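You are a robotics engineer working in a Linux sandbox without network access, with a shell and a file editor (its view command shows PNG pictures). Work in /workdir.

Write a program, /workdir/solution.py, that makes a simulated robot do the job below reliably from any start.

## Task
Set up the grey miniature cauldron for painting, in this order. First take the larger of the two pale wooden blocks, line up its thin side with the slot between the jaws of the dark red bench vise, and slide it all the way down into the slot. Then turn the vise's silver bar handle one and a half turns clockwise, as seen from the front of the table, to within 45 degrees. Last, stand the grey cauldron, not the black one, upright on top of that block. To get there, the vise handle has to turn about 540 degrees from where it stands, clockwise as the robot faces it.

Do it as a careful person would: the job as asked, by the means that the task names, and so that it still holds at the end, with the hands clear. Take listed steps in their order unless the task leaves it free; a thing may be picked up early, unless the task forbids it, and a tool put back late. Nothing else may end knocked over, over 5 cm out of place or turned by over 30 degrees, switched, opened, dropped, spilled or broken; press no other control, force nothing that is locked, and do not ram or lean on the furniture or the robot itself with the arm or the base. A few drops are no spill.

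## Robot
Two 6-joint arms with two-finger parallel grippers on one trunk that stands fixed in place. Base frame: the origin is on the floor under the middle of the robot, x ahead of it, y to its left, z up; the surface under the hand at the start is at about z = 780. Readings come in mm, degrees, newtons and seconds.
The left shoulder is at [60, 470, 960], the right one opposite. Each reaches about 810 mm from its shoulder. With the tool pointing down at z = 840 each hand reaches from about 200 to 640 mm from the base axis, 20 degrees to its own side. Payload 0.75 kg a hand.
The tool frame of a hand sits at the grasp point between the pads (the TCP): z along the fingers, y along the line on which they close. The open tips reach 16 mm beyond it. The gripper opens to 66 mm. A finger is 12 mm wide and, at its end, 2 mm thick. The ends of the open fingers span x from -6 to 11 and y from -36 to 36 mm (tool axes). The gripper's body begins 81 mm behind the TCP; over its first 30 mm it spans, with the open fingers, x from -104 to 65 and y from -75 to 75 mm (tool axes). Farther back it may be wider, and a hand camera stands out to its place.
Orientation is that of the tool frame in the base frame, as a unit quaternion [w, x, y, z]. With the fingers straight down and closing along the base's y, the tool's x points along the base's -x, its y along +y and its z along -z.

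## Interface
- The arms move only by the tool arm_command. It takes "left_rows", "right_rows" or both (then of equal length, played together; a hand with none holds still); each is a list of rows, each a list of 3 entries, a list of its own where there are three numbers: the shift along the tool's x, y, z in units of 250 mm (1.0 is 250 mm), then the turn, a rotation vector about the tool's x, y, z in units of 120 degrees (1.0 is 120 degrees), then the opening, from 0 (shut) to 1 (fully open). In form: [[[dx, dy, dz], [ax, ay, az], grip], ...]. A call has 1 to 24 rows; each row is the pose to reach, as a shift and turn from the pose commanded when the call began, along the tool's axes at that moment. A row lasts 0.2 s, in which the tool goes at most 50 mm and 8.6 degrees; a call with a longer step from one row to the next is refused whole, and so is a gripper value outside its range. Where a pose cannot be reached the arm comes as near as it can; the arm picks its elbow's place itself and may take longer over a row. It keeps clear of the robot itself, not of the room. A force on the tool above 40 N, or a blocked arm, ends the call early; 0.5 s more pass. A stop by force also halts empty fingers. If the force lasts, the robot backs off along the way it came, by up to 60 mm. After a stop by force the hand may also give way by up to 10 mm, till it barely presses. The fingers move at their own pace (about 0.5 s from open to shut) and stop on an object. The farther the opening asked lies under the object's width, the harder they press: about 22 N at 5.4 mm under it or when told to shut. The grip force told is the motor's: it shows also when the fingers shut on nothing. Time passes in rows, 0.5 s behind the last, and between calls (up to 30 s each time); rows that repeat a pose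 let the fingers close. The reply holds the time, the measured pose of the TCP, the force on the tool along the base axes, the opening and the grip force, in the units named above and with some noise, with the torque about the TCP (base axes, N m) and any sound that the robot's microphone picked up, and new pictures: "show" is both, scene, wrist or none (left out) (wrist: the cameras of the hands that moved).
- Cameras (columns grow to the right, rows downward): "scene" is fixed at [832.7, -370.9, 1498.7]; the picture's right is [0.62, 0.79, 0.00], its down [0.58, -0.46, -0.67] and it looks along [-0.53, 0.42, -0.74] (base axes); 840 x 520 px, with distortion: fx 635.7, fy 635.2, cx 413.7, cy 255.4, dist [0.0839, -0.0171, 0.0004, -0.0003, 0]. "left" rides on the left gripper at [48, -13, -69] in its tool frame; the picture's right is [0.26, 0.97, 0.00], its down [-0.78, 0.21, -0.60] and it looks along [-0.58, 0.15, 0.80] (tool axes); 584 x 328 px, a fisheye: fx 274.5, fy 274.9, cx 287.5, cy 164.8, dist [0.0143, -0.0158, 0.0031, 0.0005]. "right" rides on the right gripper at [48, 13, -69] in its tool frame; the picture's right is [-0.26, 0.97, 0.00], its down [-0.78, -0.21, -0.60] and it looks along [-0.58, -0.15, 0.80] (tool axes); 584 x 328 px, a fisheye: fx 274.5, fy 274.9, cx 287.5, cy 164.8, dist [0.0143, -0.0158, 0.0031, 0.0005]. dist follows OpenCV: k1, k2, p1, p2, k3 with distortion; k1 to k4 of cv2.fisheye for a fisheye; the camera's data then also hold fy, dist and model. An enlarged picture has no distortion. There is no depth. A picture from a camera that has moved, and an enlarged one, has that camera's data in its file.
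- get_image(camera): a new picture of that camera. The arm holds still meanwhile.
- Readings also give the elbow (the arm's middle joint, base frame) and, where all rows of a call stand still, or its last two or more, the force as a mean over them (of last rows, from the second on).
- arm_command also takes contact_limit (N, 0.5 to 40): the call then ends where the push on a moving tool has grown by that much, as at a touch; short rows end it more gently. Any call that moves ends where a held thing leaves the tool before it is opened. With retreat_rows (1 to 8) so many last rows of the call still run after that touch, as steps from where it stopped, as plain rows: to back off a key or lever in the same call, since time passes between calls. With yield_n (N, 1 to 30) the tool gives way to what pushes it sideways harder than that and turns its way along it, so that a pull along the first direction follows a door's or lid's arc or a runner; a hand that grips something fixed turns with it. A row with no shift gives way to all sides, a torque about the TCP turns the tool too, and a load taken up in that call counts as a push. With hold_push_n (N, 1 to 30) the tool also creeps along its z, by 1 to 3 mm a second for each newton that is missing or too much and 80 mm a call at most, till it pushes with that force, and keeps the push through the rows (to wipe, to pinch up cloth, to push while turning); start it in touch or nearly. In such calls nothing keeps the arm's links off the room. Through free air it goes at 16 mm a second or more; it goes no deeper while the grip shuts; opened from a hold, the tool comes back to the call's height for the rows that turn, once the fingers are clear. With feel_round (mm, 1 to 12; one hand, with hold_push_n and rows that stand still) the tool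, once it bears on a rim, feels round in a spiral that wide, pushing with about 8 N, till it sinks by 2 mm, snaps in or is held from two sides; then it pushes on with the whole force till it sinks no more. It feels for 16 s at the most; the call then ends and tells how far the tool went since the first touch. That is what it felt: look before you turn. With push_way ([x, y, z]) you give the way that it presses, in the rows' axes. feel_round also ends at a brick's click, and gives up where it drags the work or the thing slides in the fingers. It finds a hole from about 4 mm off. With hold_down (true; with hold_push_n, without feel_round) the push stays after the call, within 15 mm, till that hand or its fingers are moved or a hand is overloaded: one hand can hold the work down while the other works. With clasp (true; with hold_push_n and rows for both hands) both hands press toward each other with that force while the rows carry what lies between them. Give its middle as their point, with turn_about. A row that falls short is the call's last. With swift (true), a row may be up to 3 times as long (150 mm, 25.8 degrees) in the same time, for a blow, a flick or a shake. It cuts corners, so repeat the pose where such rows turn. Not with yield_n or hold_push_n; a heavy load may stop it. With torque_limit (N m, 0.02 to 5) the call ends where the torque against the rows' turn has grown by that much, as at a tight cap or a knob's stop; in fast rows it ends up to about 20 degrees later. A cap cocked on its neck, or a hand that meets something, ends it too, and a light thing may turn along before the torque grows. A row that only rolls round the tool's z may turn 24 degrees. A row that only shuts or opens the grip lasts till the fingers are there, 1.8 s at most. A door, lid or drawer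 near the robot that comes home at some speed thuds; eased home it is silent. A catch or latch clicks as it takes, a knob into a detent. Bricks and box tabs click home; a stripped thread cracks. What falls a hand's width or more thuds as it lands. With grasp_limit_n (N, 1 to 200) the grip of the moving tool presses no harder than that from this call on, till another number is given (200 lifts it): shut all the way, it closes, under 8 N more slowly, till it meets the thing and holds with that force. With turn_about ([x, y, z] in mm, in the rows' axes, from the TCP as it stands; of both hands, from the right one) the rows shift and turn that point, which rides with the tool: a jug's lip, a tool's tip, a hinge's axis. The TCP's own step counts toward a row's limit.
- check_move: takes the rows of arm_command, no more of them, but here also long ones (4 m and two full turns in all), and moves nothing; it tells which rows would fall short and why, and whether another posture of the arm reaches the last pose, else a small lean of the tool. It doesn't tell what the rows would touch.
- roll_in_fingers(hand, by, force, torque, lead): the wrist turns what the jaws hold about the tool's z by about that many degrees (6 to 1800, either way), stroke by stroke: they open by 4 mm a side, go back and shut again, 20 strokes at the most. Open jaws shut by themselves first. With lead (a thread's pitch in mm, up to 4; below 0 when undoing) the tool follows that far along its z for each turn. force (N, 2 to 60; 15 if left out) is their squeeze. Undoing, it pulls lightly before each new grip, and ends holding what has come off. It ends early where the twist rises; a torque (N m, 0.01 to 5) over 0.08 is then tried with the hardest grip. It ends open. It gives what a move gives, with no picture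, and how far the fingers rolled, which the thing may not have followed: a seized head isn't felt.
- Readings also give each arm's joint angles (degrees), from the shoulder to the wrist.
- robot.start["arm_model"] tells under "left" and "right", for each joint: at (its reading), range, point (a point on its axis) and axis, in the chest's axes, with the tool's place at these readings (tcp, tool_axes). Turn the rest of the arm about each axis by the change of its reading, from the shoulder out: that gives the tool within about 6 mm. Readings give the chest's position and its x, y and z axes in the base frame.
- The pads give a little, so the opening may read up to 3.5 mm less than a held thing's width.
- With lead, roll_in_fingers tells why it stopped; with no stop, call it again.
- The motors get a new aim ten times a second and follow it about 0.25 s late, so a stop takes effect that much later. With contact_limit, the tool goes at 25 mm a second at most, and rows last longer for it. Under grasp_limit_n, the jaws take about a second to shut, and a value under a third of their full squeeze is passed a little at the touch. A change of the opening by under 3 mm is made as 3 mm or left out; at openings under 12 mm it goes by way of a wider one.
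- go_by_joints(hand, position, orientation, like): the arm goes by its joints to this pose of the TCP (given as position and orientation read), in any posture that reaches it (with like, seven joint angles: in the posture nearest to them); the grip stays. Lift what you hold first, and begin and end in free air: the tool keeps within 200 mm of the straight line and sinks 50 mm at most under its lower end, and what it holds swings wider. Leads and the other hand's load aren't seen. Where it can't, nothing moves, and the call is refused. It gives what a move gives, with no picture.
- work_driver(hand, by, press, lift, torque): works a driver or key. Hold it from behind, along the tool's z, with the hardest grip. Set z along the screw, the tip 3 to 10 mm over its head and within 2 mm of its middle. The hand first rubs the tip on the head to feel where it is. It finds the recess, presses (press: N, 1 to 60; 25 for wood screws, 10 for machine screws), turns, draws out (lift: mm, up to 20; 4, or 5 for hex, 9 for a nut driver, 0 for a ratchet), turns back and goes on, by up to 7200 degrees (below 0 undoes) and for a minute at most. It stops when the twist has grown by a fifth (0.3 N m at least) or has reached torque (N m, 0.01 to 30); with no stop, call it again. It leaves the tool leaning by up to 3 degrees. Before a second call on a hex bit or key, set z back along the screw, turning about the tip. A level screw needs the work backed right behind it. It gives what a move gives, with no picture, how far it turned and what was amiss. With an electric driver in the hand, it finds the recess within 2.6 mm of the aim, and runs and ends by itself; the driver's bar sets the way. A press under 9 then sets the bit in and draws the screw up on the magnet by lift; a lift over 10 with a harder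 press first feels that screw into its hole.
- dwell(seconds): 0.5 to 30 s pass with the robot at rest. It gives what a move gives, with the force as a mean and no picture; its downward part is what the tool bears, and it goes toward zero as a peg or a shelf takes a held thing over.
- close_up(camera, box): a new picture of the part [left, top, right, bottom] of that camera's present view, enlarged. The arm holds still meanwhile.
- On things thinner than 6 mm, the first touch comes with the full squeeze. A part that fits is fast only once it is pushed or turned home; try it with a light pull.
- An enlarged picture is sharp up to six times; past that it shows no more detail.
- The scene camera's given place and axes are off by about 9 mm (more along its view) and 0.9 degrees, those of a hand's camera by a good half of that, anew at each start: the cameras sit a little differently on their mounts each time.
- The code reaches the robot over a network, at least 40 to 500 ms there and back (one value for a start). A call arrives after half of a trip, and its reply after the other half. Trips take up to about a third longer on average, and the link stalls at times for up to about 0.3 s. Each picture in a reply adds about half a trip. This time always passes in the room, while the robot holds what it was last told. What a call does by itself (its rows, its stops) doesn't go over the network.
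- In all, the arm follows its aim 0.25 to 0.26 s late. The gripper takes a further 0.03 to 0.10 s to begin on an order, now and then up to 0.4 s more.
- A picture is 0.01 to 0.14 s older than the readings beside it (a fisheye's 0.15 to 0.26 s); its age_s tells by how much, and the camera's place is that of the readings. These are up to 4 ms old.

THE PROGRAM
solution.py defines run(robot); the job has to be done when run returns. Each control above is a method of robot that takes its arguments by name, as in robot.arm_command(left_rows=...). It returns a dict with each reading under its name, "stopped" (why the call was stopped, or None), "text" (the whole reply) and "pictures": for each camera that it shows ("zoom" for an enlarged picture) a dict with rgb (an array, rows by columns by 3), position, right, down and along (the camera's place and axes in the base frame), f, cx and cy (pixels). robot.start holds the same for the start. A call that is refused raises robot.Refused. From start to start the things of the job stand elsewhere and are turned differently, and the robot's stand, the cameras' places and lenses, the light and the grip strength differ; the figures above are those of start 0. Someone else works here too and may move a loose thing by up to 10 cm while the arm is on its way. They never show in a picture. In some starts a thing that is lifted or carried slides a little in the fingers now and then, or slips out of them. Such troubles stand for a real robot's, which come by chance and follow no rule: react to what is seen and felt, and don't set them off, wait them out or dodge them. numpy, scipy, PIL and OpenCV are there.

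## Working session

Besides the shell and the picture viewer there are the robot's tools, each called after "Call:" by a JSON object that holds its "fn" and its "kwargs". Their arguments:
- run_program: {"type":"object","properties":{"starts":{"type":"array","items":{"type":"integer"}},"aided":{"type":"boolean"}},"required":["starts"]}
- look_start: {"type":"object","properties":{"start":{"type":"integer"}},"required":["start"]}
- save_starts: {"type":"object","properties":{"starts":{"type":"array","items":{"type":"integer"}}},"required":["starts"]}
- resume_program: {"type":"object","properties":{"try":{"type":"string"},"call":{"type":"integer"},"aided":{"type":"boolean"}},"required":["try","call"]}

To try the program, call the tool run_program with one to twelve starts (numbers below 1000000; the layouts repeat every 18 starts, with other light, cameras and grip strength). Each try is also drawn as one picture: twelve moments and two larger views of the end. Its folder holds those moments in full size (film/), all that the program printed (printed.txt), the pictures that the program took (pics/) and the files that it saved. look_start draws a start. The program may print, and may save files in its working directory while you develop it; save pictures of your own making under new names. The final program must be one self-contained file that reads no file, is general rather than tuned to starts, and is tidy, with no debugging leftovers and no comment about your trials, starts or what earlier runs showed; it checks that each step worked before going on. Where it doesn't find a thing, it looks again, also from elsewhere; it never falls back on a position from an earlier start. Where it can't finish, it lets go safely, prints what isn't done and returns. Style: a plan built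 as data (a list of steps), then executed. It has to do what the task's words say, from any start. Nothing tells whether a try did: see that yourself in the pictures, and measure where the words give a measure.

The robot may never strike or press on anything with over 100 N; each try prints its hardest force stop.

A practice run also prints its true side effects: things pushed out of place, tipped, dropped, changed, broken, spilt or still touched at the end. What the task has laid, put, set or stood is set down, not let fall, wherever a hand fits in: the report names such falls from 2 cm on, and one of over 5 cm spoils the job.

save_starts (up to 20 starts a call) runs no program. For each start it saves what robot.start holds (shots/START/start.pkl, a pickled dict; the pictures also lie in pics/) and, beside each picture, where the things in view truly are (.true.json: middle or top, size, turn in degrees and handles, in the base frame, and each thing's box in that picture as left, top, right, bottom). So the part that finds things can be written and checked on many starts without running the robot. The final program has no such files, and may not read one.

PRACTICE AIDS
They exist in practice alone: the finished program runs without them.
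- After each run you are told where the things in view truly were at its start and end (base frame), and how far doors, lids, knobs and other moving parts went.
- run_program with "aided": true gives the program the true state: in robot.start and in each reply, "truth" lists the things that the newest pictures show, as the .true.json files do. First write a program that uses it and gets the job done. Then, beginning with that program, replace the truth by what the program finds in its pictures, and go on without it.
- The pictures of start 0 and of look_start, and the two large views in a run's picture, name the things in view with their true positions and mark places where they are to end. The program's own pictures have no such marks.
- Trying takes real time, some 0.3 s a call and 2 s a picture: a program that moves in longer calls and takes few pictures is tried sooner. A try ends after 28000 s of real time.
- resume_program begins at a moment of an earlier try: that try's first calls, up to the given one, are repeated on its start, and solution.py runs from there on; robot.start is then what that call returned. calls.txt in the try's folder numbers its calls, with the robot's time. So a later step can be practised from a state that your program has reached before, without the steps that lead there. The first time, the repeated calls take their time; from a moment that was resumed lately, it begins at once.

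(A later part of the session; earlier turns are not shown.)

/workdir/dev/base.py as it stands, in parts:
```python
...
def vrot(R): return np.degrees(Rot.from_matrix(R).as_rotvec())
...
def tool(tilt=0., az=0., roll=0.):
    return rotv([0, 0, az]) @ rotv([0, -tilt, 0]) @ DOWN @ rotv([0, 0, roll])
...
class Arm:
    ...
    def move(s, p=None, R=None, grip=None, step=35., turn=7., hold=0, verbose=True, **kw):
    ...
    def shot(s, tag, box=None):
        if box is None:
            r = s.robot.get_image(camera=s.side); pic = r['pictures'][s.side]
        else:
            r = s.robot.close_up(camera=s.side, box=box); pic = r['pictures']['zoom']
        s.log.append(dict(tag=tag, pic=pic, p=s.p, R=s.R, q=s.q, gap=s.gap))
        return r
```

Call:
{"fn": "run_program", "kwargs": {"starts": [0], "aided": true}}

```text
start 0: the program ran to its end; ended at 54 s after 59 calls; force stops 0; side effects: none; picture: runs/003_start0/film.png
truly, at the start (base frame, mm): wooden block middle [410.0, -50.0, 800.0], turned -90.0 degrees; vise jaws top [631.0, -80.0, 810.0], turned -90.0 degrees; vise handle middle [531.0, -80.0, 824.0], turned to 0.0 degrees (shut -1440.0, open 3720.0); miniature cauldron middle [410.0, -170.0, 804.0], turned -90.0 degrees; grey cauldron bail middle [428.0, -170.0, 813.0], turned to -115.0 degrees (shut -115.0, open 115.0); blank card tag middle [525.0, -265.0, 780.0], turned -87.0 degrees; rubber stamp middle [600.0, -250.0, 818.0], turned -85.0 degrees; craft stick middle [559.0, -198.0, 781.0], turned 2.0 degrees; craft stick middle [555.0, -182.0, 781.0], turned 1.0 degrees; craft stick middle [559.0, -166.0, 781.0], turned -1.0 degrees; craft stick middle [555.0, -150.0, 781.0], turned -2.0 degrees; ink pad middle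 [595.0, -410.0, 788.0], turned -90.0 degrees; vise jaw middle [605.0, -80.0, 824.0], slid to 0.0 (shut 31.0, open -12.0); wooden disc middle [538.0, 180.0, 785.0], turned -90.0 degrees; sanding disc middle [736.0, -280.0, 860.0], turned to 0.0 degrees (shut 0.0, open 360.0); short dowel middle [600.0, 112.0, 784.0], turned 2.0 degrees
truly, at the end (base frame, mm): wooden block middle [410.0, -50.0, 800.0], turned -90.0 degrees; vise jaws top [631.0, -80.0, 810.0], turned -90.0 degrees; vise handle middle [531.0, -80.0, 824.0], turned to -0.0 degrees (shut -1440.0, open 3720.0); miniature cauldron middle [410.0, -170.0, 804.0], turned -90.0 degrees; grey cauldron bail middle [428.0, -170.0, 813.0], turned to -115.0 degrees (shut -115.0, open 115.0); blank card tag middle [525.0, -265.0, 780.0], turned -87.0 degrees; craft stick middle [559.0, -198.0, 781.0], turned 2.0 degrees; craft stick middle [555.0, -182.0, 781.0], turned 1.0 degrees; craft stick middle [559.0, -166.0, 781.0], turned -1.0 degrees; craft stick middle [555.0, -150.0, 781.0], turned -2.0 degrees; rubber stamp middle [600.0, -250.0, 818.0], turned -85.0 degrees; vise jaw middle [605.0, -80.0, 824.0], slid to -0.0 (shut 31.0, open -12.0); sanding disc middle [736.0, -280.0, 860.0], turned to 0.0 degrees (shut 0.0, open 360.0); short dowel middle [612.0, 72.0, 784.0], turned -4.0 degrees; short dowel middle [606.0, 92.0, 784.0], turned -1.0 degrees; short dowel middle [600.0, 112.0, 784.0], turned 2.0 degrees
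truly, parts that move: vise handle turns from -1440 (shut) to 3720 (open) degrees: 0 at the start, 0 to 0 on the way, -0 at the end; grey cauldron bail turns from -115 (shut) to 115 (open) degrees: -115 at the start, -115 to -115 on the way, -115 at the end; vise jaw slides from 31 (shut) to -12 (open) mm: 0 at the start, 0 to 0 on the way, -0 at the end; sanding disc turns from 0 (shut) to 360 (open) degrees: 0 at the start, 0 to 0 on the way, 0 at the end; turntable plate turns from 0 (shut) to 360 (open) degrees: -0 at the start, -0 to -0 on the way, -0 at the end
0.1 -6.7] q [ 42.5  60.1   0.   41.3 -38.   50.8  58.8] gap 65.9
right t 30.6 cmd [631. -80. 880.] err [ -2.9   0.6 -26.1] rot [-1.6  1.6  0.2] f [ 5.1  5.4 -6.4] q [ 42.5  60.1   0.   41.3 -37.8  51.   58.6] gap 65.9
right t 31.4 cmd [631. -80. 878.] err [ -2.9   0.2 -24. ] rot [-1.5  1.6  0. ] f [21.3 20.4 -5.6] q [ 42.4  60.    0.   41.4 -37.8  51.1  58.7] gap 65.9
right t 32.2 cmd [631. -80. 876.] err [ -2.7   0.  -22.1] rot [-1.5  1.6  0. ] f [22.5 22.6 -3. ] q [ 42.4  60.    0.   41.5 -37.9  50.9  58.9] gap 65.9
right t 33.0 cmd [631. -80. 874.] err [ -2.5   0.  -20.3] rot [-1.3  1.5 -0.1] f [22.4 21.6 -3. ] q [ 42.4  59.9   0.   41.7 -37.9  50.8  59.1] gap 65.9
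right t 33.8 cmd [631. -80. 872.] err [ -2.3   0.2 -18.2] rot [-1.1  1.4 -0.1] f [17.9 19.3 -2.5] q [ 42.4  59.9   0.   41.8 -38.   50.5  59.4] gap 65.9
right t 34.6 cmd [631. -80. 870.] err [ -2.1   0.3 -16. ] rot [-1.   1.3 -0. ] f [11.4 12.2 -1.8] q [ 42.4  59.9   0.   41.8 -38.1  50.4  59.4] gap 65.9
right t 36.2 cmd [560. -80. 920.] err [  1.6  -0.7 -20.6] rot [-1.3  1.3 -0.2] f [16.7 16.4 -4.2] q [ 47.2  43.6   0.   64.4 -43.5  49.   69.4] gap 65.9
right t 38.0 cmd [480. -80. 870.] err [  1.3  -2.5 -15.9] rot [-1.6  1.  -0.4] f [11.5 14.7 -6.3] q [ 54.3  37.9   0.   84.9 -55.7  44.5  91.1] gap 65.9
right t 40.0 cmd [ 400. -120.  950.] err [ -1.    0.6 -13.2] rot [-1.5  0.5  0.3] f [ 4.   5.6 -5.9] q [ 52.5  20.9   0.   87.4 -18.3  61.9  59.2] gap 65.9
right t 41.6 cmd [ 330. -120.  920.] err [ 1.6  1.7 -1.7] rot [-0.2 -0.2  0.3] f [3.5 5.5 0.7] q [52.4 20.8  0.  88.9 -0.2 70.4 52.2] gap 65.9
right t 43.8 cmd [ 340. -170.  860.] err [ 1.2 -1.2 -6.2] rot [-1.   0.2 -0.2] f [ 7.8 11.3 -4.1] q [ 59.   15.1   0.  118.5 -43.3  39.4  91.3] gap 65.9
right t 45.6 cmd [ 350. -170.  830.] err [3.4 2.4 5.9] rot [ 0.6 -0.6 -0.2] f [1.9 3.1 5.1] q [ 63.4  20.7   0.  123.6 -77.2  40.7 128. ] gap 65.9
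right t 47.4 cmd [ 350. -170.  830.] err [3.  1.9 5.4] rot [ 0.6 -0.5 -0.4] f [-0.1  1.   4. ] q [ 63.4  20.8   0.  123.7 -77.1  40.7 128.2] gap 0.0
right t 48.9 cmd [ 350. -170.  900.] err [-2.6 -2.2 -9.7] rot [-1.6  0.2  0.3] f [-0.6  0.1 -9. ] q [ 58.1  10.9   0.  115.8 -38.1  44.4  83. ] gap 65.6
right t 52.1 cmd [ 410. -270.  900.] err [-1.8  1.3  2.2] rot [ 0.3 -0.2 -0.1] f [-12.8  -1.5  -1.2] q [ 16.2  10.6   0.  113.7  37.4  52.7 -96.2] gap 65.6
right t 53.7 cmd [ 410. -230.  830.] err [2.5 2.2 5.3] rot [ 0.3 -0.7  0.3] f [2.8 0.7 5.3] q [  15.9   24.2    0.   116.8   67.1   47.9 -126.4] gap 65.6
```

```bash
cd /workdir; cut -c1-200 runs/003_start0/printed.txt | head -75; cat > dev/mont.py <<'EOF'
import sys, pickle, numpy as np, cv2
def mont(ims, cols, path, labels=None, w=None):
    w = w or max(i.shape[1] for i in ims)
    ims=[cv2.resize(i,(w,int(round(i.shape[0]*w/i.shape[1]))),interpolation=cv2.INTER_AREA if w<i.shape[1] else cv2.INTER_CUBIC) for i in ims]
    h = max(i.shape[0] for i in ims)
    rows = (len(ims)+cols-1)//cols
    W = np.zeros((rows*h, cols*w, 3), np.uint8)
    for k, i in enumerate(ims):
        i=np.ascontiguousarray(i).copy()
        if labels: cv2.putText(i, str(labels[k]), (5, 18), cv2.FONT_HERSHEY_SIMPLEX, .6, (0,255,255), 2)
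        W[k//cols*h:k//cols*h+i.shape[0], k%cols*w:k%cols*w+i.shape[1]] = i
    cv2.imwrite(path, W[..., ::-1])
if __name__ == '__main__':
    L = pickle.load(open(sys.argv[1], 'rb'))
    mont([l['pic']['rgb'] for l in L], 3, sys.argv[2], [l['tag'] for l in L], 584)
EOF
python3 dev/mont.py runs/003_start0/log.pkl pics/a.png
```

```text
right t 2.0 cmd [ 400.  -80. 1000.] err [ 1.4 -3.   2.1] rot [-0.1  0.  -0.1] f [-15.  -16.8  -7.8] q [48.6 34.1  0.  50.8  0.  95.1 48.6] gap 65.9
clock: 2.0
left_position: [282.4, 65.9, 1077.4]
left_orientation: [-0.004, 0.0, 1.0, 0.007]
left_ft_force: [-7.0, 13.0, -8.8]
left_wrist_torque: [-0.21, -0.21, 0.02]
left_finger_gap: 65.9
left_finger_force: 0.2
left_joint angles: [61.2, 22.8, 0.0, 54.9, 0.0, 103.2, 61.2]
left_elbow: [143.1, 319.8, 1213.0]
right_position: [401.4, -83.0, 1002.1]
right_orientation: [0.0, 0.001, 1.0, -0.001]
right_ft_force: [-15.0, -16.8, -7.8]
right_wrist_torque: [0.18, -0.3, 0.03]
right_finger_gap: 65.9
right_finger_force: 0.0
right_joint angles: [48.6, 34.1, 0.0, 50.8, 0.0, 95.1, 48.6]
right_elbow: [204.0, -307.2, 1175.0]
right joints allow a turn about the tool's z of: [120.0, -220.0]
chest position: [0.3, -0.1, 960.1]
chest axes: [[1.0, 0.0, 0.0], [0.0, 1.0, 0.0], [0.0, 0.0, 1.0]]
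taken ['stopped', 'text', 'taken', 'truth', 'pictures']
right t 4.0 cmd [470. -80. 920.] err [-2.2 -0.3  2.2] rot [-0.3  0.2 -0.1] f [-17.7 -14.2  -1.1] q [43.7 49.   0.  39.1  0.  92.3 43.7] gap 65.9
right t 5.8 cmd [540. -80. 920.] err [-2.   2.3  3.1] rot [0.  0.2 0.5] f [-7.9 -6.1  2.4] q [ 43.7  49.6   0.   40.  -13.7  76.1  44.8] gap 65.9
right t 7.8 cmd [600. -80. 900.] err [ 1.7 -1.1  4.9] rot [ 0.4 -0.2 -0.6] f [1.2 0.8 4.5] q [ 44.2  49.    0.   53.7 -40.7  49.5  64.3] gap 65.9
right t 9.3 cmd [631. -80. 870.] err [-2.1  1.5 -0.9] rot [-0.2  0.2 -0.1] f [-21.4 -18.7   1.1] q [ 42.5  58.1   0.   42.8 -38.6  50.   60.1] gap 65.9
right t 10.8 cmd [633. -80. 870.] err [-1.7  1.8  0.3] rot [-0.   0.1  0.1] f [-22.6 -20.3   1.5] q [ 42.3  58.6   0.   41.7 -38.2  50.2  59.4] gap 65.9
right t 11.6 cmd [635. -80. 870.] err [-1.5  2.5  0.5] rot [-0.   0.1  0.1] f [-22.2 -20.2   0.9] q [ 42.2  59.2   0.   40.4 -37.8  50.7  58.8] gap 65.9
right t 12.4 cmd [637. -80. 870.] err [-2.3  2.1  0.3] rot [-0.   0.1  0.1] f [-21.9 -19.8   0.3] q [ 42.1  59.6   0.   39.7 -37.6  50.9  58.4] gap 65.9
right t 13.3 cmd [639. -80. 870.] err [-1.8  1.7  0.4] rot [-0.1  0.1  0.1] f [-22.6 -20.1   1.1] q [ 41.9  60.2   0.   38.5 -37.2  51.3  57.7] gap 65.9
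right t 14.1 cmd [641. -80. 870.] err [-1.8  2.3 -0.1] rot [-0.1  0.2  0.1] f [-22.9 -20.8   1.1] q [ 41.8  61.    0.   37.  -36.7  51.9  57. ] gap 65.9
right t 15.0 cmd [639. -80. 870.] err [-0.8  1.7 -1.4] rot [-0.1  0.4 -0. ] f [8.5 8.7 3.2] q [ 41.8  60.9   0.   37.4 -36.8  51.7  57.3] gap 65.9
right t 15.8 cmd [637. -80. 870.] err [ 0.  -0.2 -6.6] rot [-0.4  0.7 -0.2] f [12.8 11.5  1.4] q [ 41.8  60.8   0.   38.5 -37.1  51.5  57.8] gap 65.9
right t 16.6 cmd [635. -80. 870.] err [  0.5  -1.8 -11.1] rot [-0.7  1.  -0.4] f [16.1 13.7 -0.9] q [ 41.8  60.7   0.   39.3 -37.4  51.3  58.3] gap 65.9
right t 17.4 cmd [633. -80. 870.] err [ -0.4  -2.2 -17.1] rot [-1.   1.3 -0.4] f [20.9 18.3 -1.6] q [ 42.   60.6   0.   40.6 -37.8  50.8  59. ] gap 65.9
right t 18.3 cmd [631. -80. 870.] err [ -0.4  -2.6 -21.5] rot [-1.4  1.6 -0.3] f [22.8 20.2 -3.6] q [ 42.1  60.5   0.   41.5 -38.   50.5  59.4] gap 65.9
right t 19.1 cmd [631. -78. 870.] err [ -0.9  -4.5 -22.2] rot [-1.4  1.6 -0.3] f [ 0.5 -1.5 -5.2] q [ 42.1  60.5   0.   41.6 -38.1  50.5  59.5] gap 65.9
right t 20.0 cmd [631. -76. 870.] err [  0.   -6.2 -18.2] rot [-1.2  1.3 -0.5] f [-11.5 -11.4  -2.9] q [ 42.2  60.6   0.   40.7 -38.   51.1  59.3] gap 65.9
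right t 20.8 cmd [631. -74. 870.] err [  0.1  -3.5 -12.2] rot [-0.8  1.  -0.4] f [-13.1 -13.8  -2.8] q [ 42.5  60.6   0.   39.7 -37.9  51.4  59.1] gap 65.9
right t 21.6 cmd [631. -72. 870.] err [ 0.9 -2.1 -4.7] rot [-0.5  0.5 -0.3] f [-17.2 -17.9   0.3] q [ 42.7  60.8   0.   38.2 -37.6  52.1  58.7] gap 65.9
right t 22.4 cmd [631. -70. 870.] err [ 1.8 -1.9  0.4] rot [-0.1  0.1 -0.3] f [-21.1 -21.8   1.3] q [ 42.7  60.9   0.   37.2 -37.4  52.5  58.4] gap 65.9
right t 23.2 cmd [631. -72. 870.] err [ 1.2  0.3 -0.8] rot [-0.2  0.2 -0.2] f [7.  8.5 3.8] q [ 42.8  60.8   0.   37.6 -37.5  52.4  58.5] gap 65.9
right t 24.0 cmd [631. -74. 870.] err [-1.   0.7 -7. ] rot [-0.5  0.7 -0.2] f [12.1 12.2  0.3] q [ 42.8  60.7   0.   38.8 -37.6  51.9  58.8] gap 65.9
right t 24.9 cmd [631. -76. 870.] err [ -2.2   1.2 -12.8] rot [-0.8  1.1 -0.1] f [15.  15.4 -0.4] q [ 42.7  60.6   0.   39.9 -37.8  51.4  59.1] gap 65.9
right t 25.7 cmd [631. -78. 870.] err [ -2.5   1.5 -15.9] rot [-1.1  1.2 -0.1] f [18.6 19.  -1.3] q [ 42.6  60.5   0.   40.5 -38.   51.   59.2] gap 65.9
right t 26.5 cmd [631. -80. 870.] err [ -2.1   2.7 -16.1] rot [-1.1  1.   0.3] f [22.3 22.7 -1. ] q [ 42.5  60.2   0.   41.2 -38.3  50.5  59.2] gap 65.9
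right t 27.3 cmd [631. -80. 872.] err [ -2.1   2.5 -18.1] rot [-1.2  1.   0.2] f [21.8 21.7 -3.2] q [ 42.5  60.2   0.   41.3 -38.3  50.4  59.2] gap 65.6
right t 28.1 cmd [631. -80. 874.] err [ -2.1   2.3 -20.2] rot [-1.3  1.1  0.3] f [19.6 20.1 -4.3] q [ 42.5  60.2   0.   41.4 -38.2  50.4  59.1] gap 65.6
right t 28.9 cmd [631. -80. 876.] err [ -2.3   1.5 -22.3] rot [-1.3  1.2  0.3] f [22.  19.9 -5.6] q [ 42.5  60.1   0.   41.4 -38.1  50.5  59.1] gap 65.9
right t 29.8 cmd [631. -80. 878.] err [ -2.6   1.  -24.2] rot [-1.6  1.4  0.2] f [11.  10.1 -6.7] q [ 42.5  60.1   0.   41.3 -38.   50.8  58.8] gap 65.9
right t 30.6 cmd [631. -80. 880.] err [ -2.9   0.6 -26.1] rot [-1.6  1.6  0.2] f [ 5.1  5.4 -6.4] q [ 42.5  60.1   0.   41.3 -37.8  51.   58.6] gap 65.9
right t 31.4 cmd [631. -80. 878.] err [ -2.9   0.2 -24. ] rot [-1.5  1.6  0. ] f [21.3 20.4 -5.6] q [ 42.4  60.    0.   41.4 -37.8  51.1  58.7] gap 65.9
right t 32.2 cmd [631. -80. 876.] err [ -2.7   0.  -22.1] rot [-1.5  1.6  0. ] f [22.5 22.6 -3. ] q [ 42.4  60.    0.   41.5 -37.9  50.9  58.9] gap 65.9
right t 33.0 cmd [631. -80. 874.] err [ -2.5   0.  -20.3] rot [-1.3  1.5 -0.1] f [22.4 21.6 -3. ] q [ 42.4  59.9   0.   41.7 -37.9  50.8  59.1] gap 65.9
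right t 33.8 cmd [631. -80. 872.] err [ -2.3   0.2 -18.2] rot [-1.1  1.4 -0.1] f [17.9 19.3 -2.5] q [ 42.4  59.9   0.   41.8 -38.   50.5  59.4] gap 65.9
right t 34.6 cmd [631. -80. 870.] err [ -2.1   0.3 -16. ] rot [-1.   1.3 -0. ] f [11.4 12.2 -1.8] q [ 42.4  59.9   0.   41.8 -38.1  50.4  59.4] gap 65.9
right t 36.2 cmd [560. -80. 920.] err [  1.6  -0.7 -20.6] rot [-1.3  1.3 -0.2] f [16.7 16.4 -4.2] q [ 47.2  43.6   0.   64.4 -43.5  49.   69.4] gap 65.9
right t 38.0 cmd [480. -80. 870.] err [  1.3  -2.5 -15.9] rot [-1.6  1.  -0.4] f [11.5 14.7 -6.3] q [ 54.3  37.9   0.   84.9 -55.7  44.5  91.1] gap 65.9
right t 40.0 cmd [ 400. -120.  950.] err [ -1.    0.6 -13.2] rot [-1.5  0.5  0.3] f [ 4.   5.6 -5.9] q [ 52.5  20.9   0.   87.4 -18.3  61.9  59.2] gap 65.9
right t 41.6 cmd [ 330. -120.  920.] err [ 1.6  1.7 -1.7] rot [-0.2 -0.2  0.3] f [3.5 5.5 0.7] q [52.4 20.8  0.  88.9 -0.2 70.4 52.2] gap 65.9
right t 43.8 cmd [ 340. -170.  860.] err [ 1.2 -1.2 -6.2] rot [-1.   0.2 -0.2] f [ 7.8 11.3 -4.1] q [ 59.   15.1   0.  118.5 -43.3  39.4  91.3] gap 65.9
right t 45.6 cmd [ 350. -170.  830.] err [3.4 2.4 5.9] rot [ 0.6 -0.6 -0.2] f [1.9 3.1 5.1] q [ 63.4  20.7   0.  123.6 -77.2  40.7 128. ] gap 65.9
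right t 47.4 cmd [ 350. -170.  830.] err [3.  1.9 5.4] rot [ 0.6 -0.5 -0.4] f [-0.1  1.   4. ] q [ 63.4  20.8   0.  123.7 -77.1  40.7 128.2] gap 0.0
right t 48.9 cmd [ 350. -170.  900.] err [-2.6 -2.2 -9.7] rot [-1.6  0.2  0.3] f [-0.6  0.1 -9. ] q [ 58.1  10.9   0.  115.8 -38.1  44.4  83. ] gap 65.6
right t 52.1 cmd [ 410. -270.  900.] err [-1.8  1.3  2.2] rot [ 0.3 -0.2 -0.1] f [-12.8  -1.5  -1.2] q [ 16.2  10.6   0.  113.7  37.4  52.7 -96.2] gap 65.6
right t 53.7 cmd [ 410. -230.  830.] err [2.5 2.2 5.3] rot [ 0.3 -0.7  0.3] f [2.8 0.7 5.3] q [  15.9   24.2    0.   116.8   67.1   47.9 -126.4] gap 65.6
```

View /workdir/pics/a.png

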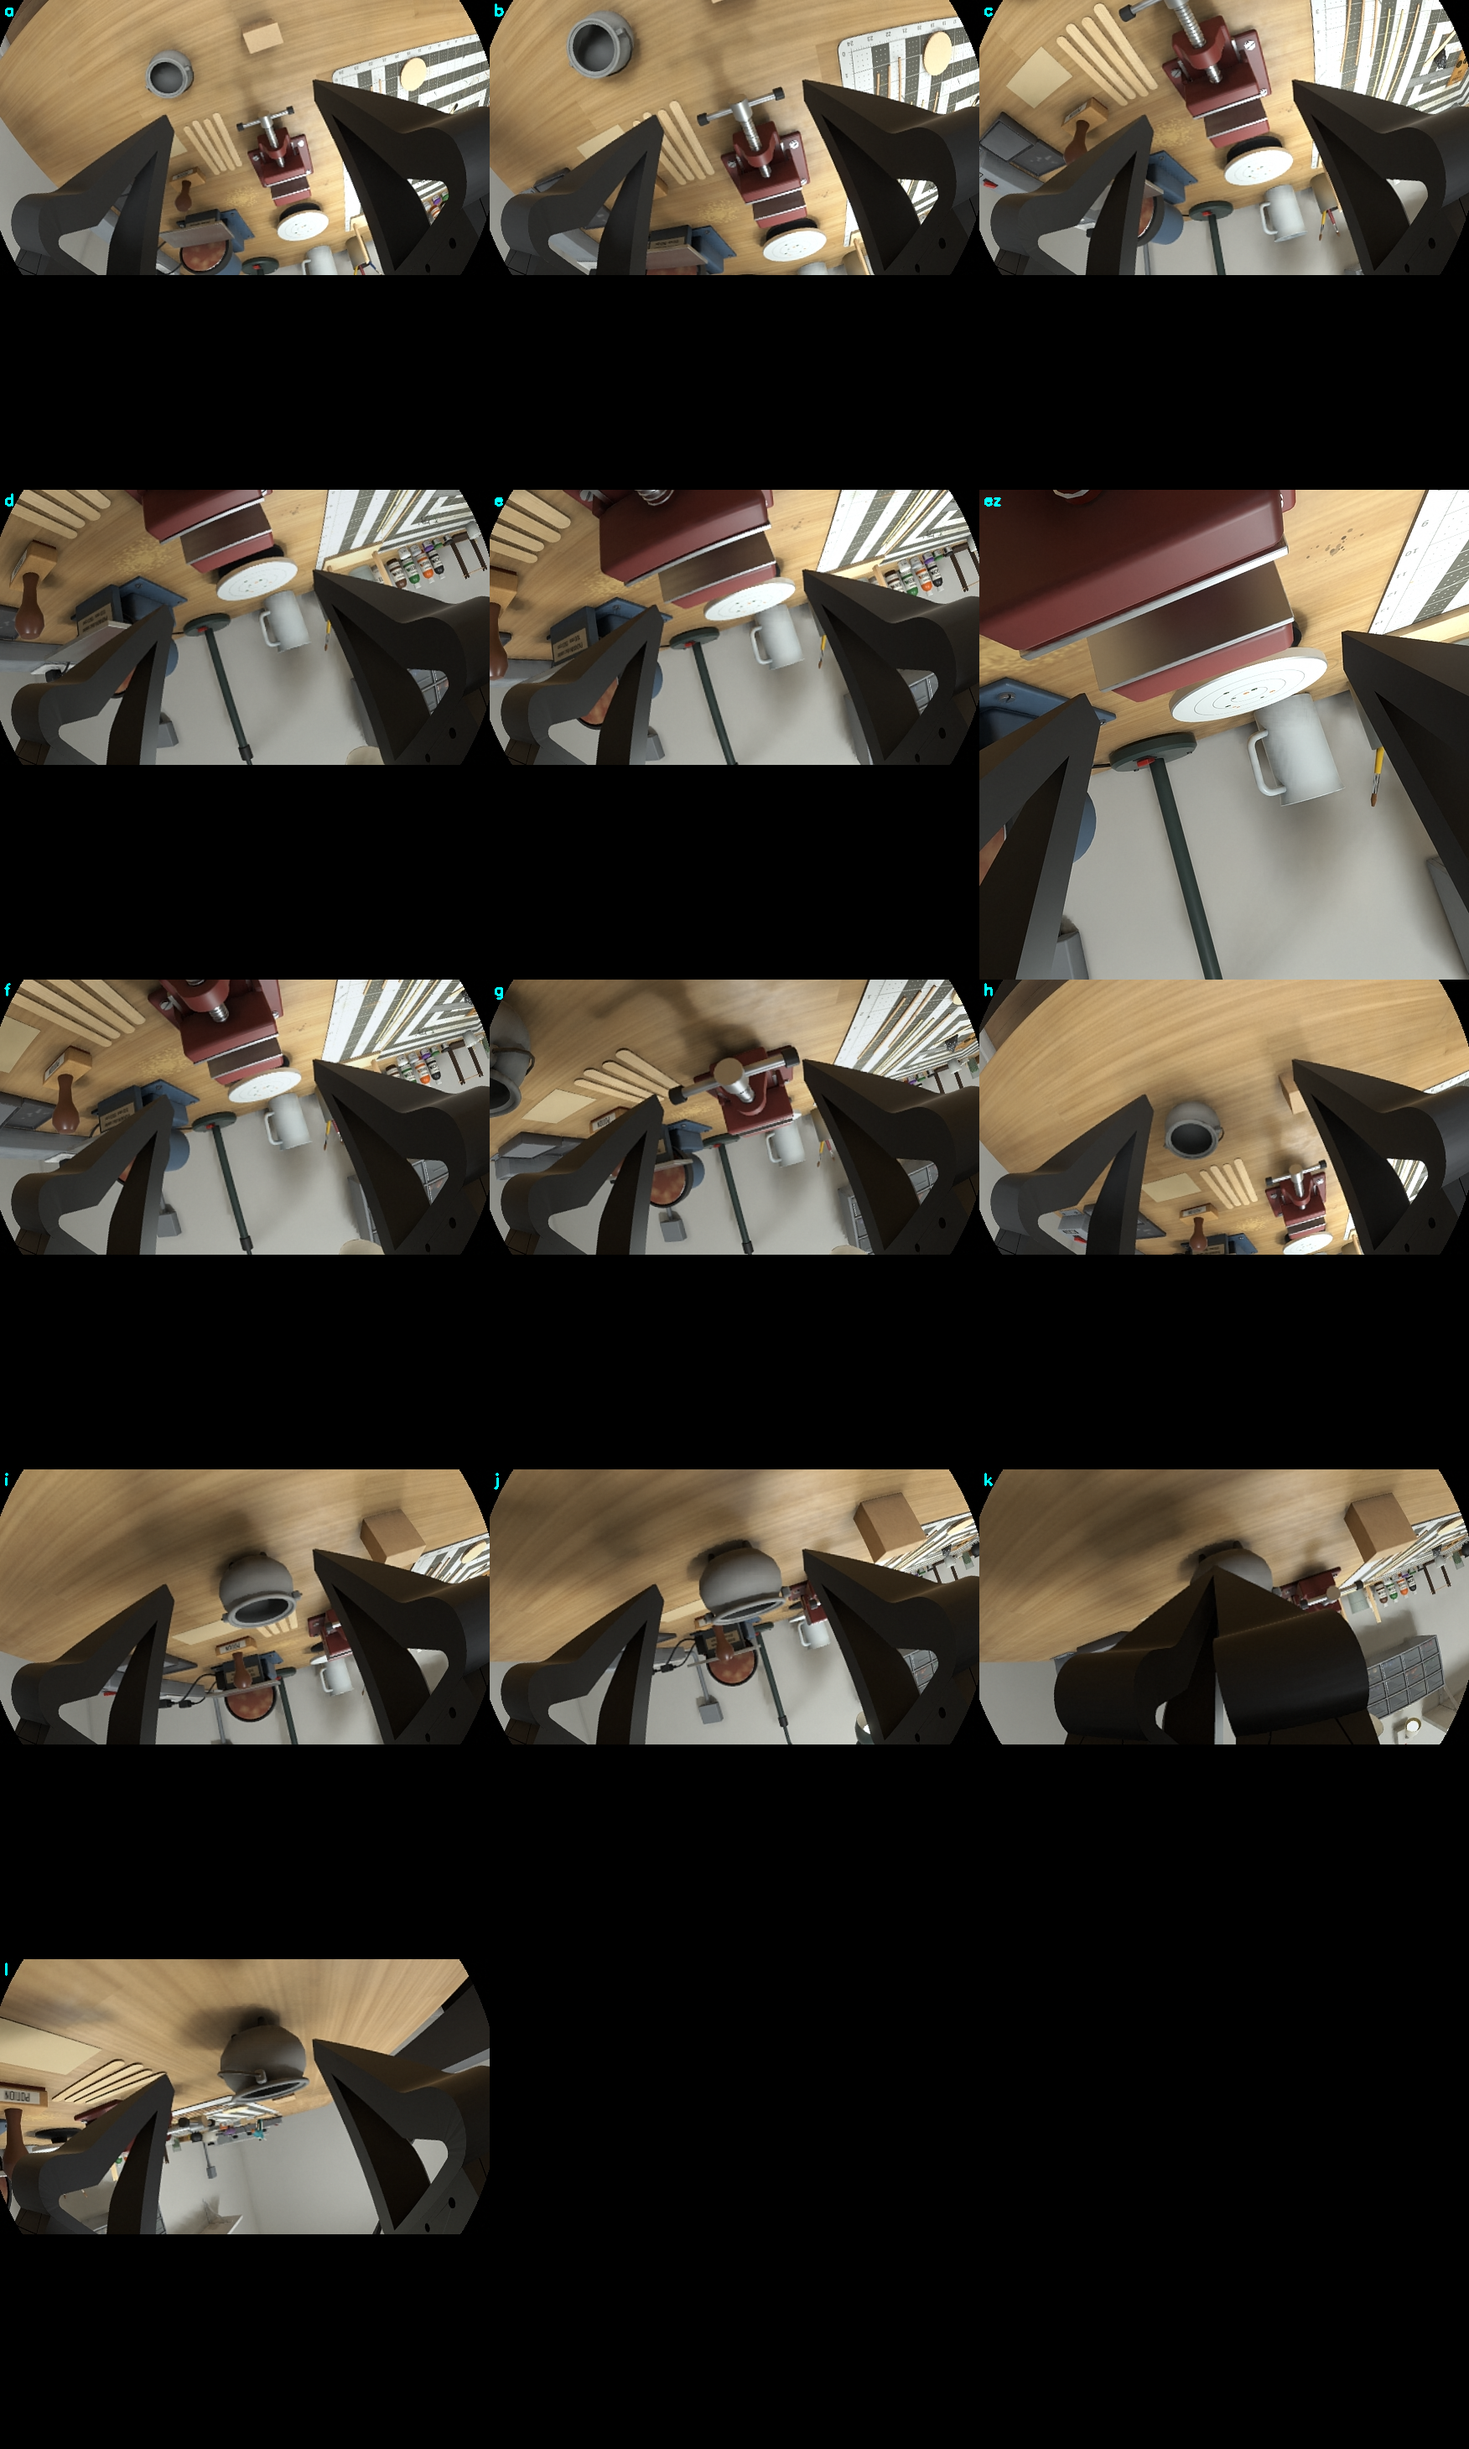

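```bash
cd /workdir && cat > dev/e2.py <<'EOF'
def run(robot):
    A = Arm(robot, 'right')
    A.move([330, -170, 950], tool(20))
    A.move([345, -170, 812], tool(52), hold=2); A.shot('a'); A.shot('az', [240, 80, 400, 220])
    A.move([345, -200, 900], tool(40, 20))
    A.move([365, -220, 900], tool(40, 45))
    A.move([365, -220, 812], tool(52, 45), hold=2); A.shot('b'); A.shot('bz', [240, 80, 400, 220])
    A.move([410, -240, 900], tool(40, 60))
    A.move([410, -240, 900], tool(40, 90))
    A.move([410, -240, 812], tool(52, 90), hold=2); A.shot('c'); A.shot('cz', [240, 80, 400, 220])
    A.move([410, -200, 950], tool(20, 60))
    A.move([470, -170, 900], tool(-20, 0), hold=2); A.shot('d'); A.shot('dz', [170, 50, 400, 280])
    A.move([470, -100, 950], tool(20, 30))
    A.move([570, -110, 920], tool(30, 40), hold=2); A.shot('e'); A.shot('ez', [130, 0, 450, 320])
    A.move([550, -120, 900], tool(30, 80), hold=2); A.shot('f'); A.shot('fz', [130, 0, 450, 320])
    A.move([480, -80, 950], tool(10, 0))
    A.move([480, -80, 900], tool(10, 0), hold=2); A.shot('g'); A.shot('gz', [130, 0, 450, 320])
    A.move([470, -80, 850], tool(40, 0), hold=2); A.shot('h'); A.shot('hz', [130, 0, 450, 320])
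    for l in A.log[-2:]: print({k: (v if k != 'rgb' else v.shape) for k, v in l['pic'].items()})
    pickle.dump(A.log, open('log.pkl', 'wb'))
EOF
cat dev/base.py dev/e2.py > solution.py
```

```text
(no output)
```

Call:
{"fn": "run_program", "kwargs": {"starts": [0]}}

```text
start 0: the program ran to its end; ended at 31 s after 32 calls; force stops 0; side effects: none; picture: runs/004_start0/film.png
truly, at the start (base frame, mm): wooden block middle [410.0, -50.0, 800.0], turned -90.0 degrees; vise jaws top [631.0, -80.0, 810.0], turned -90.0 degrees; vise handle middle [531.0, -80.0, 824.0], turned to 0.0 degrees (shut -1440.0, open 3720.0); miniature cauldron middle [410.0, -170.0, 804.0], turned -90.0 degrees; grey cauldron bail middle [428.0, -170.0, 813.0], turned to -115.0 degrees (shut -115.0, open 115.0); blank card tag middle [525.0, -265.0, 780.0], turned -87.0 degrees; rubber stamp middle [600.0, -250.0, 818.0], turned -85.0 degrees; craft stick middle [559.0, -198.0, 781.0], turned 2.0 degrees; craft stick middle [555.0, -182.0, 781.0], turned 1.0 degrees; craft stick middle [559.0, -166.0, 781.0], turned -1.0 degrees; craft stick middle [555.0, -150.0, 781.0], turned -2.0 degrees; ink pad middle [595.0, -410.0, 788.0], turned -90.0 degrees; vise jaw middle [605.0, -80.0, 824.0], slid to 0.0 (shut 31.0, open -12.0); wooden disc middle [538.0, 180.0, 785.0], turned -90.0 degrees; sanding disc middle [736.0, -280.0, 860.0], turned to 0.0 degrees (shut 0.0, open 360.0); short dowel middle [600.0, 112.0, 784.0], turned 2.0 degrees
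truly, at the end (base frame, mm): wooden block middle [410.0, -50.0, 800.0], turned -90.0 degrees; vise jaws top [631.0, -80.0, 810.0], turned -90.0 degrees; vise handle middle [531.0, -80.0, 824.0], turned to 0.0 degrees (shut -1440.0, open 3720.0); miniature cauldron middle [410.0, -170.0, 804.0], turned -90.0 degrees; grey cauldron bail middle [428.0, -170.0, 813.0], turned to -115.0 degrees (shut -115.0, open 115.0); craft stick middle [555.0, -150.0, 781.0], turned -2.0 degrees; craft stick middle [559.0, -166.0, 781.0], turned -1.0 degrees; craft stick middle [555.0, -182.0, 781.0], turned 1.0 degrees; craft stick middle [559.0, -198.0, 781.0], turned 2.0 degrees; vise jaw middle [605.0, -80.0, 824.0], slid to 0.0 (shut 31.0, open -12.0); blank card tag middle [525.0, -265.0, 780.0], turned -87.0 degrees; rubber stamp middle [600.0, -250.0, 818.0], turned -85.0 degrees; short dowel middle [612.0, 72.0, 784.0], turned -4.0 degrees; short dowel middle [606.0, 92.0, 784.0], turned -1.0 degrees; short dowel middle [600.0, 112.0, 784.0], turned 2.0 degrees; wooden disc middle [538.0, 180.0, 785.0], turned -90.0 degrees
truly, parts that move: vise handle turns from -1440 (shut) to 3720 (open) degrees: 0 at the start, 0 to 0 on the way, 0 at the end; grey cauldron bail turns from -115 (shut) to 115 (open) degrees: -115 at the start, -115 to -115 on the way, -115 at the end; vise jaw slides from 31 (shut) to -12 (open) mm: 0 at the start, 0 to 0 on the way, 0 at the end; sanding disc turns from 0 (shut) to 360 (open) degrees: 0 at the start, 0 to 0 on the way, 0 at the end
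3] rot [ 0.3 -0.5 -5.3] f [3.  1.4 7.1] q [ 40.4  18.3   0.  144.5   0.7 -35.4  -0.4] gap 65.9
right t 11.0 cmd [ 410. -240.  900.] err [-9.4  0.6 -9.1] rot [-0.1  0.9 -5.4] f [-1.4  1.9 -7. ] q [  25.1    4.4    0.   129.9 -118.2  -21.4   96.7] gap 65.9
right t 12.6 cmd [ 410. -240.  900.] err [-7.7  1.1  2.6] rot [ 0.3 -0.1 -5.5] f [-12.6  -2.2  -0.3] q [  17.2   10.4    0.   118.7 -126.1  -47.5   76. ] gap 65.9
right t 14.2 cmd [ 410. -240.  812.] err [-2.2  2.4  6.2] rot [ 0.2 -1.1 -4.8] f [1.6 2.  4.6] q [ 12.8  27.1   0.  122.7 -97.  -49.   37.8] gap 65.9
right t 16.5 cmd [ 410. -200.  950.] err [ -3.8  -1.6 -11.1] rot [-0.5  1.1 -5.3] f [-0.2 -1.  -8.1] q [  34.6    8.3    0.   105.4 -170.7  -49.   154.8] gap 65.9
right t 17.9 cmd [ 470. -170.  900.] err [-44.9 -23.   37.2] rot [ 14.3 -26.2  39.7] f [-11.7  -9.9  -3.1] q [  35.    16.9    0.    91.7 -174.4  -63.   171.4] gap 65.9
right t 20.5 cmd [ 470. -100.  950.] err [-100.3  -55.2   28.3] rot [ 13.2 -25.1  35.9] f [11.4  8.3 -0.2] q [  40.5   -4.     0.   123.7 -141.8  -17.9  119.8] gap 65.9
right t 22.1 cmd [ 570. -110.  920.] err [-116.6    6.9   86.3] rot [ 13.5 -25.9  35.6] f [-11.9  -5.5   0.3] q [  34.3   10.7    0.   104.3 -115.5  -26.6   83.8] gap 65.9
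right t 24.6 cmd [ 550. -120.  900.] err [-97.6   6.6  79.3] rot [ 14.1 -25.9  35.2] f [-13.4  -6.3  -0.6] q [  28.8   19.4    0.    92.1 -127.7  -51.5   57.2] gap 65.9
right t 27.8 cmd [480. -80. 950.] err [-101.9  -53.5   33.1] rot [ 11.4 -29.2  50.8] f [14.4  3.9 -4.1] q [  45.8    0.3    0.   114.2 -175.7  -25.4  170.2] gap 65.9
right t 29.2 cmd [480. -80. 900.] err [-88.  -37.1  47.9] rot [ 11.7 -29.7  50.5] f [ -3.  -12.6  -0.5] q [  46.1    6.9    0.   113.3 -175.2  -19.1  170. ] gap 65.9
right t 30.8 cmd [470. -80. 850.] err [-72.1 -28.6  88.7] rot [ 5.2 -9.7 47.3] f [ 3.5 -1.7  3.9] q [  46.4    8.3    0.   119.2 -141.1   -2.3  141. ] gap 65.9
{'position': array([ 332. , -161.5,  944.8]), 'right': array([-0.597 ,  0.7729,  0.2149]), 'down': array([ 0.1815, -0.1308,  0.9746]), 'along': array([ 0.7815,  0.6209, -0.0623]), 'f': 274.5, 'cx': 287.5, 'cy': 164.8, 'fy': 274.9, 'dist': array([ 0.0143, -0.0158,  0.0031,  0.0005]), 'model': 'fisheye', 'age_s': 0.184, 'rgb': (328, 584, 3)}
{'position': array([ 331.9, -161.5,  944.6]), 'right': array([-0.5953,  0.7737,  0.2166]), 'down': array([ 0.1825, -0.1324,  0.9743]), 'along': array([ 0.7825,  0.6195, -0.0625]), 'f': 380.5, 'cx': 285.8, 'cy': 303.4, 'age_s': 0.168, 'rgb': (584, 584, 3)}
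```

```bash
cd /workdir; cut -c1-200 runs/004_start0/printed.txt | head -8; python3 -c "
import sys; sys.path.insert(0,'dev')
from mont import *
L=pickle.load(open('runs/004_start0/log.pkl','rb'))
L=[l for l in L if l['tag'] in ('az','bz','cz')]
mont([cv2.convertScaleAbs(l['pic']['rgb'][::-1,::-1].copy(),alpha=1.6) for l in L],3,'pics/a.png',[l['tag'] for l in L])
"
```

```text
right t 1.6 cmd [ 330. -170.  950.] err [ 1.8 -1.   7.3] rot [ 0.4 -0.1 -0.3] f [1.  2.  5.8] q [ 55.7   4.3   0.  107.2 -19.3  58.2  64.8] gap 65.9
right t 3.6 cmd [ 345. -170.  812.] err [3.6 2.  5.3] rot [ 0.7 -0.2 -0.1] f [2.1 2.5 4.6] q [ 66.5  26.    0.  125.6 -89.2  46.2 143.7] gap 65.9
right t 5.4 cmd [ 345. -200.  900.] err [ 0.4  1.4 -4.6] rot [-1.1 -0.3  0.2] f [ 5.6  8.9 -4.5] q [ 54.4   1.6   0.  132.7 -63.5  24.6  88.3] gap 65.9
right t 7.1 cmd [ 365. -220.  900.] err [-4.9  5.3 -4.8] rot [-1.   0.3 -4.7] f [ 8.1  9.8 -3.9] q [ 40.8  -1.    0.  135.6  -7.1   6.4   7.1] gap 65.9
right t 9.0 cmd [ 365. -220.  812.] err [-0.8  6.5  6.3] rot [ 0.3 -0.5 -5.3] f [3.  1.4 7.1] q [ 40.4  18.3   0.  144.5   0.7 -35.4  -0.4] gap 65.9
right t 11.0 cmd [ 410. -240.  900.] err [-9.4  0.6 -9.1] rot [-0.1  0.9 -5.4] f [-1.4  1.9 -7. ] q [  25.1    4.4    0.   129.9 -118.2  -21.4   96.7] gap 65.9
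right t 12.6 cmd [ 410. -240.  900.] err [-7.7  1.1  2.6] rot [ 0.3 -0.1 -5.5] f [-12.6  -2.2  -0.3] q [  17.2   10.4    0.   118.7 -126.1  -47.5   76. ] gap 65.9
right t 14.2 cmd [ 410. -240.  812.] err [-2.2  2.4  6.2] rot [ 0.2 -1.1 -4.8] f [1.6 2.  4.6] q [ 12.8  27.1   0.  122.7 -97.  -49.   37.8] gap 65.9
```

View /workdir/pics/a.png

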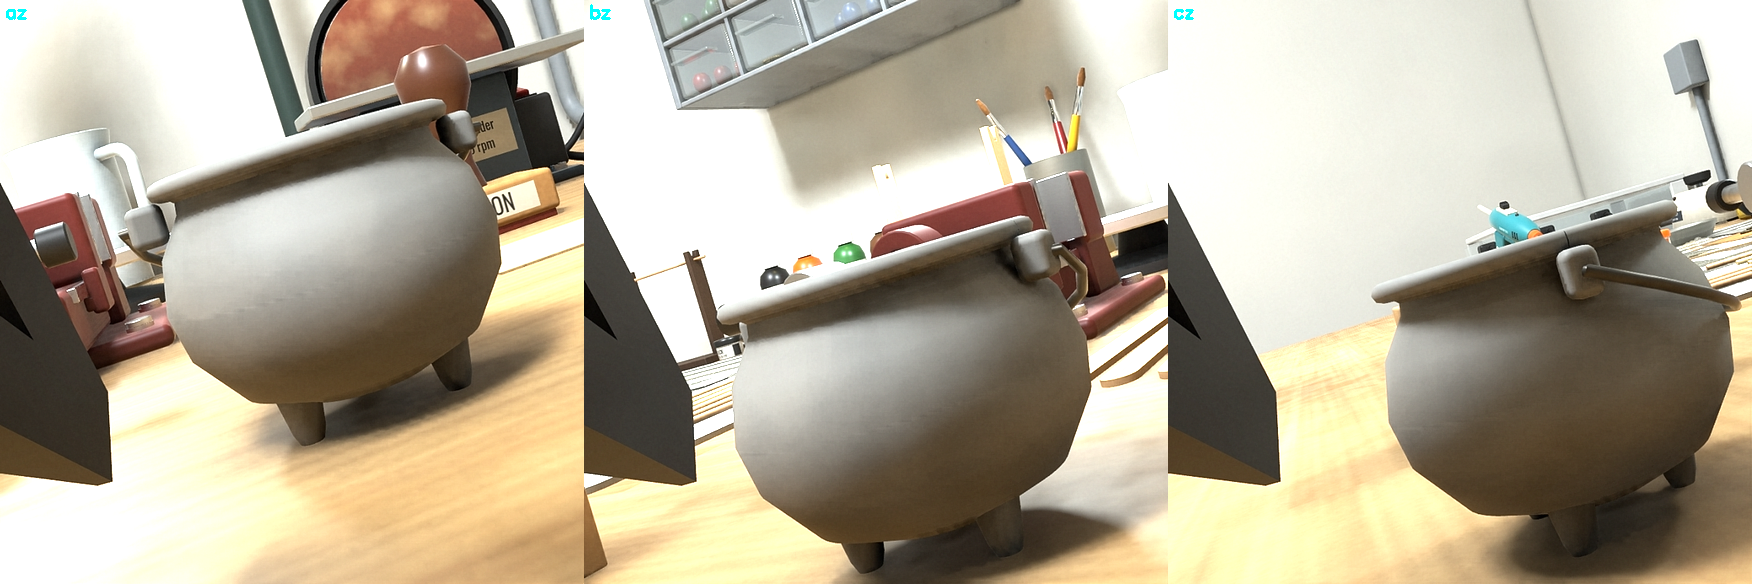

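```bash
cd /workdir && cat > dev/kin.py <<'EOF'
class Chain:
    """Kinematics of one arm, from the robot's own arm model."""
    def __init__(s, start, side):
        m = start['arm_model'][side]
        use = [i for i, (lo, hi) in enumerate(m['range']) if hi > lo]
        s.use = use
        chest = np.array(start['chest position'], float)
        chest = np.array([0, 0, 960.])
        s.at = np.array(m['at'])[use]
        s.range = np.array(m['range'])[use]
        s.points = np.array(m['point'])[use] + chest
        s.axes = np.array(m['axis'])[use]
        s.axes /= np.linalg.norm(s.axes, axis=1)[:, None]
        s.tcp = np.array(m['tcp']) + chest
        s.R0 = Rot.from_matrix(np.array(m['tool_axes']).T).as_matrix()
    def fk(s, q, jac=False):
        R, t = np.eye(3), np.zeros(3)
        ax, pt = [], []
        for a, c, d in zip(s.axes, s.points, q - s.at):
            ax.append(R @ a); pt.append(R @ c + t)
            Q = cv2.Rodrigues(a * math.radians(d))[0]
            t = t + R @ (c - Q @ c); R = R @ Q
        p = R @ s.tcp + t
        if not jac: return p, R @ s.R0
        ax = np.array(ax)
        return p, R @ s.R0, np.vstack([np.radians(np.cross(ax, p - np.array(pt))).T, ax.T])
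    def ik(s, p, R, q):
        q = np.array(q, float)
        for _ in range(60):
            a, B, J = s.fk(q, True)
            e = np.r_[p - a, vrot(R @ B.T)]
            if np.abs(e).max() < 1e-3: return q
            W = np.array([1, 1, 1, 4, 4, 4.])
            J = J * W[:, None]
            d = np.linalg.solve(J.T @ J + 1e-3 * np.eye(6), J.T @ (e * W))
            q += d * min(1, 15 / np.abs(d).max())
        return None
EOF
cat > dev/t1.py <<'EOF'
exec(open('dev/base.py').read()); exec(open('dev/kin.py').read())
st=pickle.load(open('shots/0/start.pkl','rb'))
C=Chain(st,'right')
for run in ['003','004']:
  for l in pickle.load(open(f'runs/{run}_start0/log.pkl','rb')):
    q=l['q'][C.use]
    p,R=C.fk(q)
    print(l['tag'],np.round(p-l['p'],1),np.round(vrot(R@l['R'].T),2), np.round(C.ik(l['p'],l['R'],q)-q,2))
EOF
python3 dev/t1.py | head -20
cat > dev/e3.py <<'EOF'
def run(robot):
    A = Arm(robot, 'right')
    C = Chain(robot.start, 'right')
    A.move([450, -120, 960], tool(30))
    A.move([600, -80, 920], tool(45))
    robot.go_by_joints(hand='right', position=[600, -80, 910], orientation=list(np.roll(Rot.from_matrix(tool(45)).as_quat(), 1)))
    A.cp, A.cR = np.array([600, -80, 910.]), tool(45)
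    A.move(hold=2)
    q0 = C.ik(A.cp, A.cR, A.q[C.use])
    data = []
    def go(q, **kw):
        p, R = C.fk(q)
        r = A.move(p, R, verbose=False, **kw)
        qa = C.ik(A.p, A.R, A.q[C.use])
        data.append((q.copy(), qa, A.q[C.use], A.f, r['right_wrist_torque'], r['clock']))
        print(np.round(q - q0, 2), np.round(qa - q0, 2), A.f)
    for k in list(range(0, -14, -1)) + list(range(-14, 6)) + list(range(6, -3, -1)):
        go(q0 + k * np.array([.15, .3, .2, .3, .3, .3]))
    for k in [-15, -15, -15, 0, 0, 0, -10, -10, 5, 5]:
        go(q0 + k * np.array([.15, .3, .2, .3, .3, .3]))
    pickle.dump(data, open('fr.pkl', 'wb'))
EOF
cat dev/base.py dev/kin.py dev/e3.py > solution.py
```

```text
a [ 0.1  0.2 -0.1] [ 0.11 -0.04  0.07] [ 0.    0.05 -0.12 -0.04  0.18  0.07]
b [-0.1 -0.1 -0.1] [0.07 0.02 0.07] [ 0.03  0.11 -0.23 -0.06  0.15  0.1 ]
c [-0.6  0.3  0.1] [0.05 0.06 0.03] [-0.04  0.1  -0.16 -0.07  0.05 -0.02]
d [ 0.1 -0.3  0.2] [ 0.02 -0.02  0.03] [ 0.03  0.06 -0.09  0.01  0.08  0.01]
e [0.1 0.3 0.5] [ 0.05 -0.08  0.05] [-0.01  0.02  0.01  0.03  0.07 -0.01]
ez [0.1 0.3 0.5] [ 0.05 -0.08  0.05] [-0.01  0.02  0.01  0.03  0.07 -0.01]
f [ 0.1 -0.4 -0.4] [-0.11 -0.    0.02] [ 0.02 -0.01 -0.07  0.07  0.01  0.01]
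g [-0.2  0.1  0. ] [-0.03 -0.05  0.01] [-0.05 -0.   -0.02  0.08 -0.04 -0.08]
h [ 0.1 -0.1  0.1] [ 0.03  0.1  -0.12] [ 0.06 -0.01  0.03 -0.1  -0.05 -0.02]
i [-0.   0.1  0.1] [-0.06 -0.07  0.01] [-0.06 -0.02  0.03  0.1  -0.08 -0.09]
j [ 0.2 -0.1  0.2] [0.02 0.02 0.12] [ 0.07  0.07 -0.06  0.1   0.13  0.05]
k [ 0.  -0.5 -0.6] [-0.04  0.06 -0.  ] [ 0.06 -0.03 -0.08  0.07  0.08 -0.05]
l [0.2 0.3 0.4] [0.14 0.01 0.1 ] [ 0.03 -0.05  0.12 -0.03 -0.19  0.06]
a [-0.1 -0.3 -0.3] [-0.05  0.02  0.02] [ 0.01 -0.02 -0.06  0.04  0.   -0.03]
az [-0.1 -0.3 -0.3] [-0.05  0.02  0.02] [ 0.01 -0.02 -0.06  0.04  0.   -0.03]
b [ 0.   0.5 -0.2] [ 0.02 -0.02  0.21] [ 0.05 -0.1   0.06  0.37  0.07 -0.14]
bz [ 0.   0.5 -0.2] [ 0.02 -0.02  0.21] [ 0.05 -0.1   0.06  0.37  0.07 -0.14]
c [ 0.1  0.1 -0.2] [-0.06  0.01 -0.08] [-0.05  0.01 -0.01 -0.06 -0.11 -0.04]
cz [ 0.1  0.1 -0.2] [-0.06  0.01 -0.08] [-0.05  0.01 -0.01 -0.06 -0.11 -0.04]
d [ 0.3 -0.1 -0.1] [-0.02 -0.04  0.  ] [ 0.01 -0.02  0.02  0.04 -0.03  0.  ]
```

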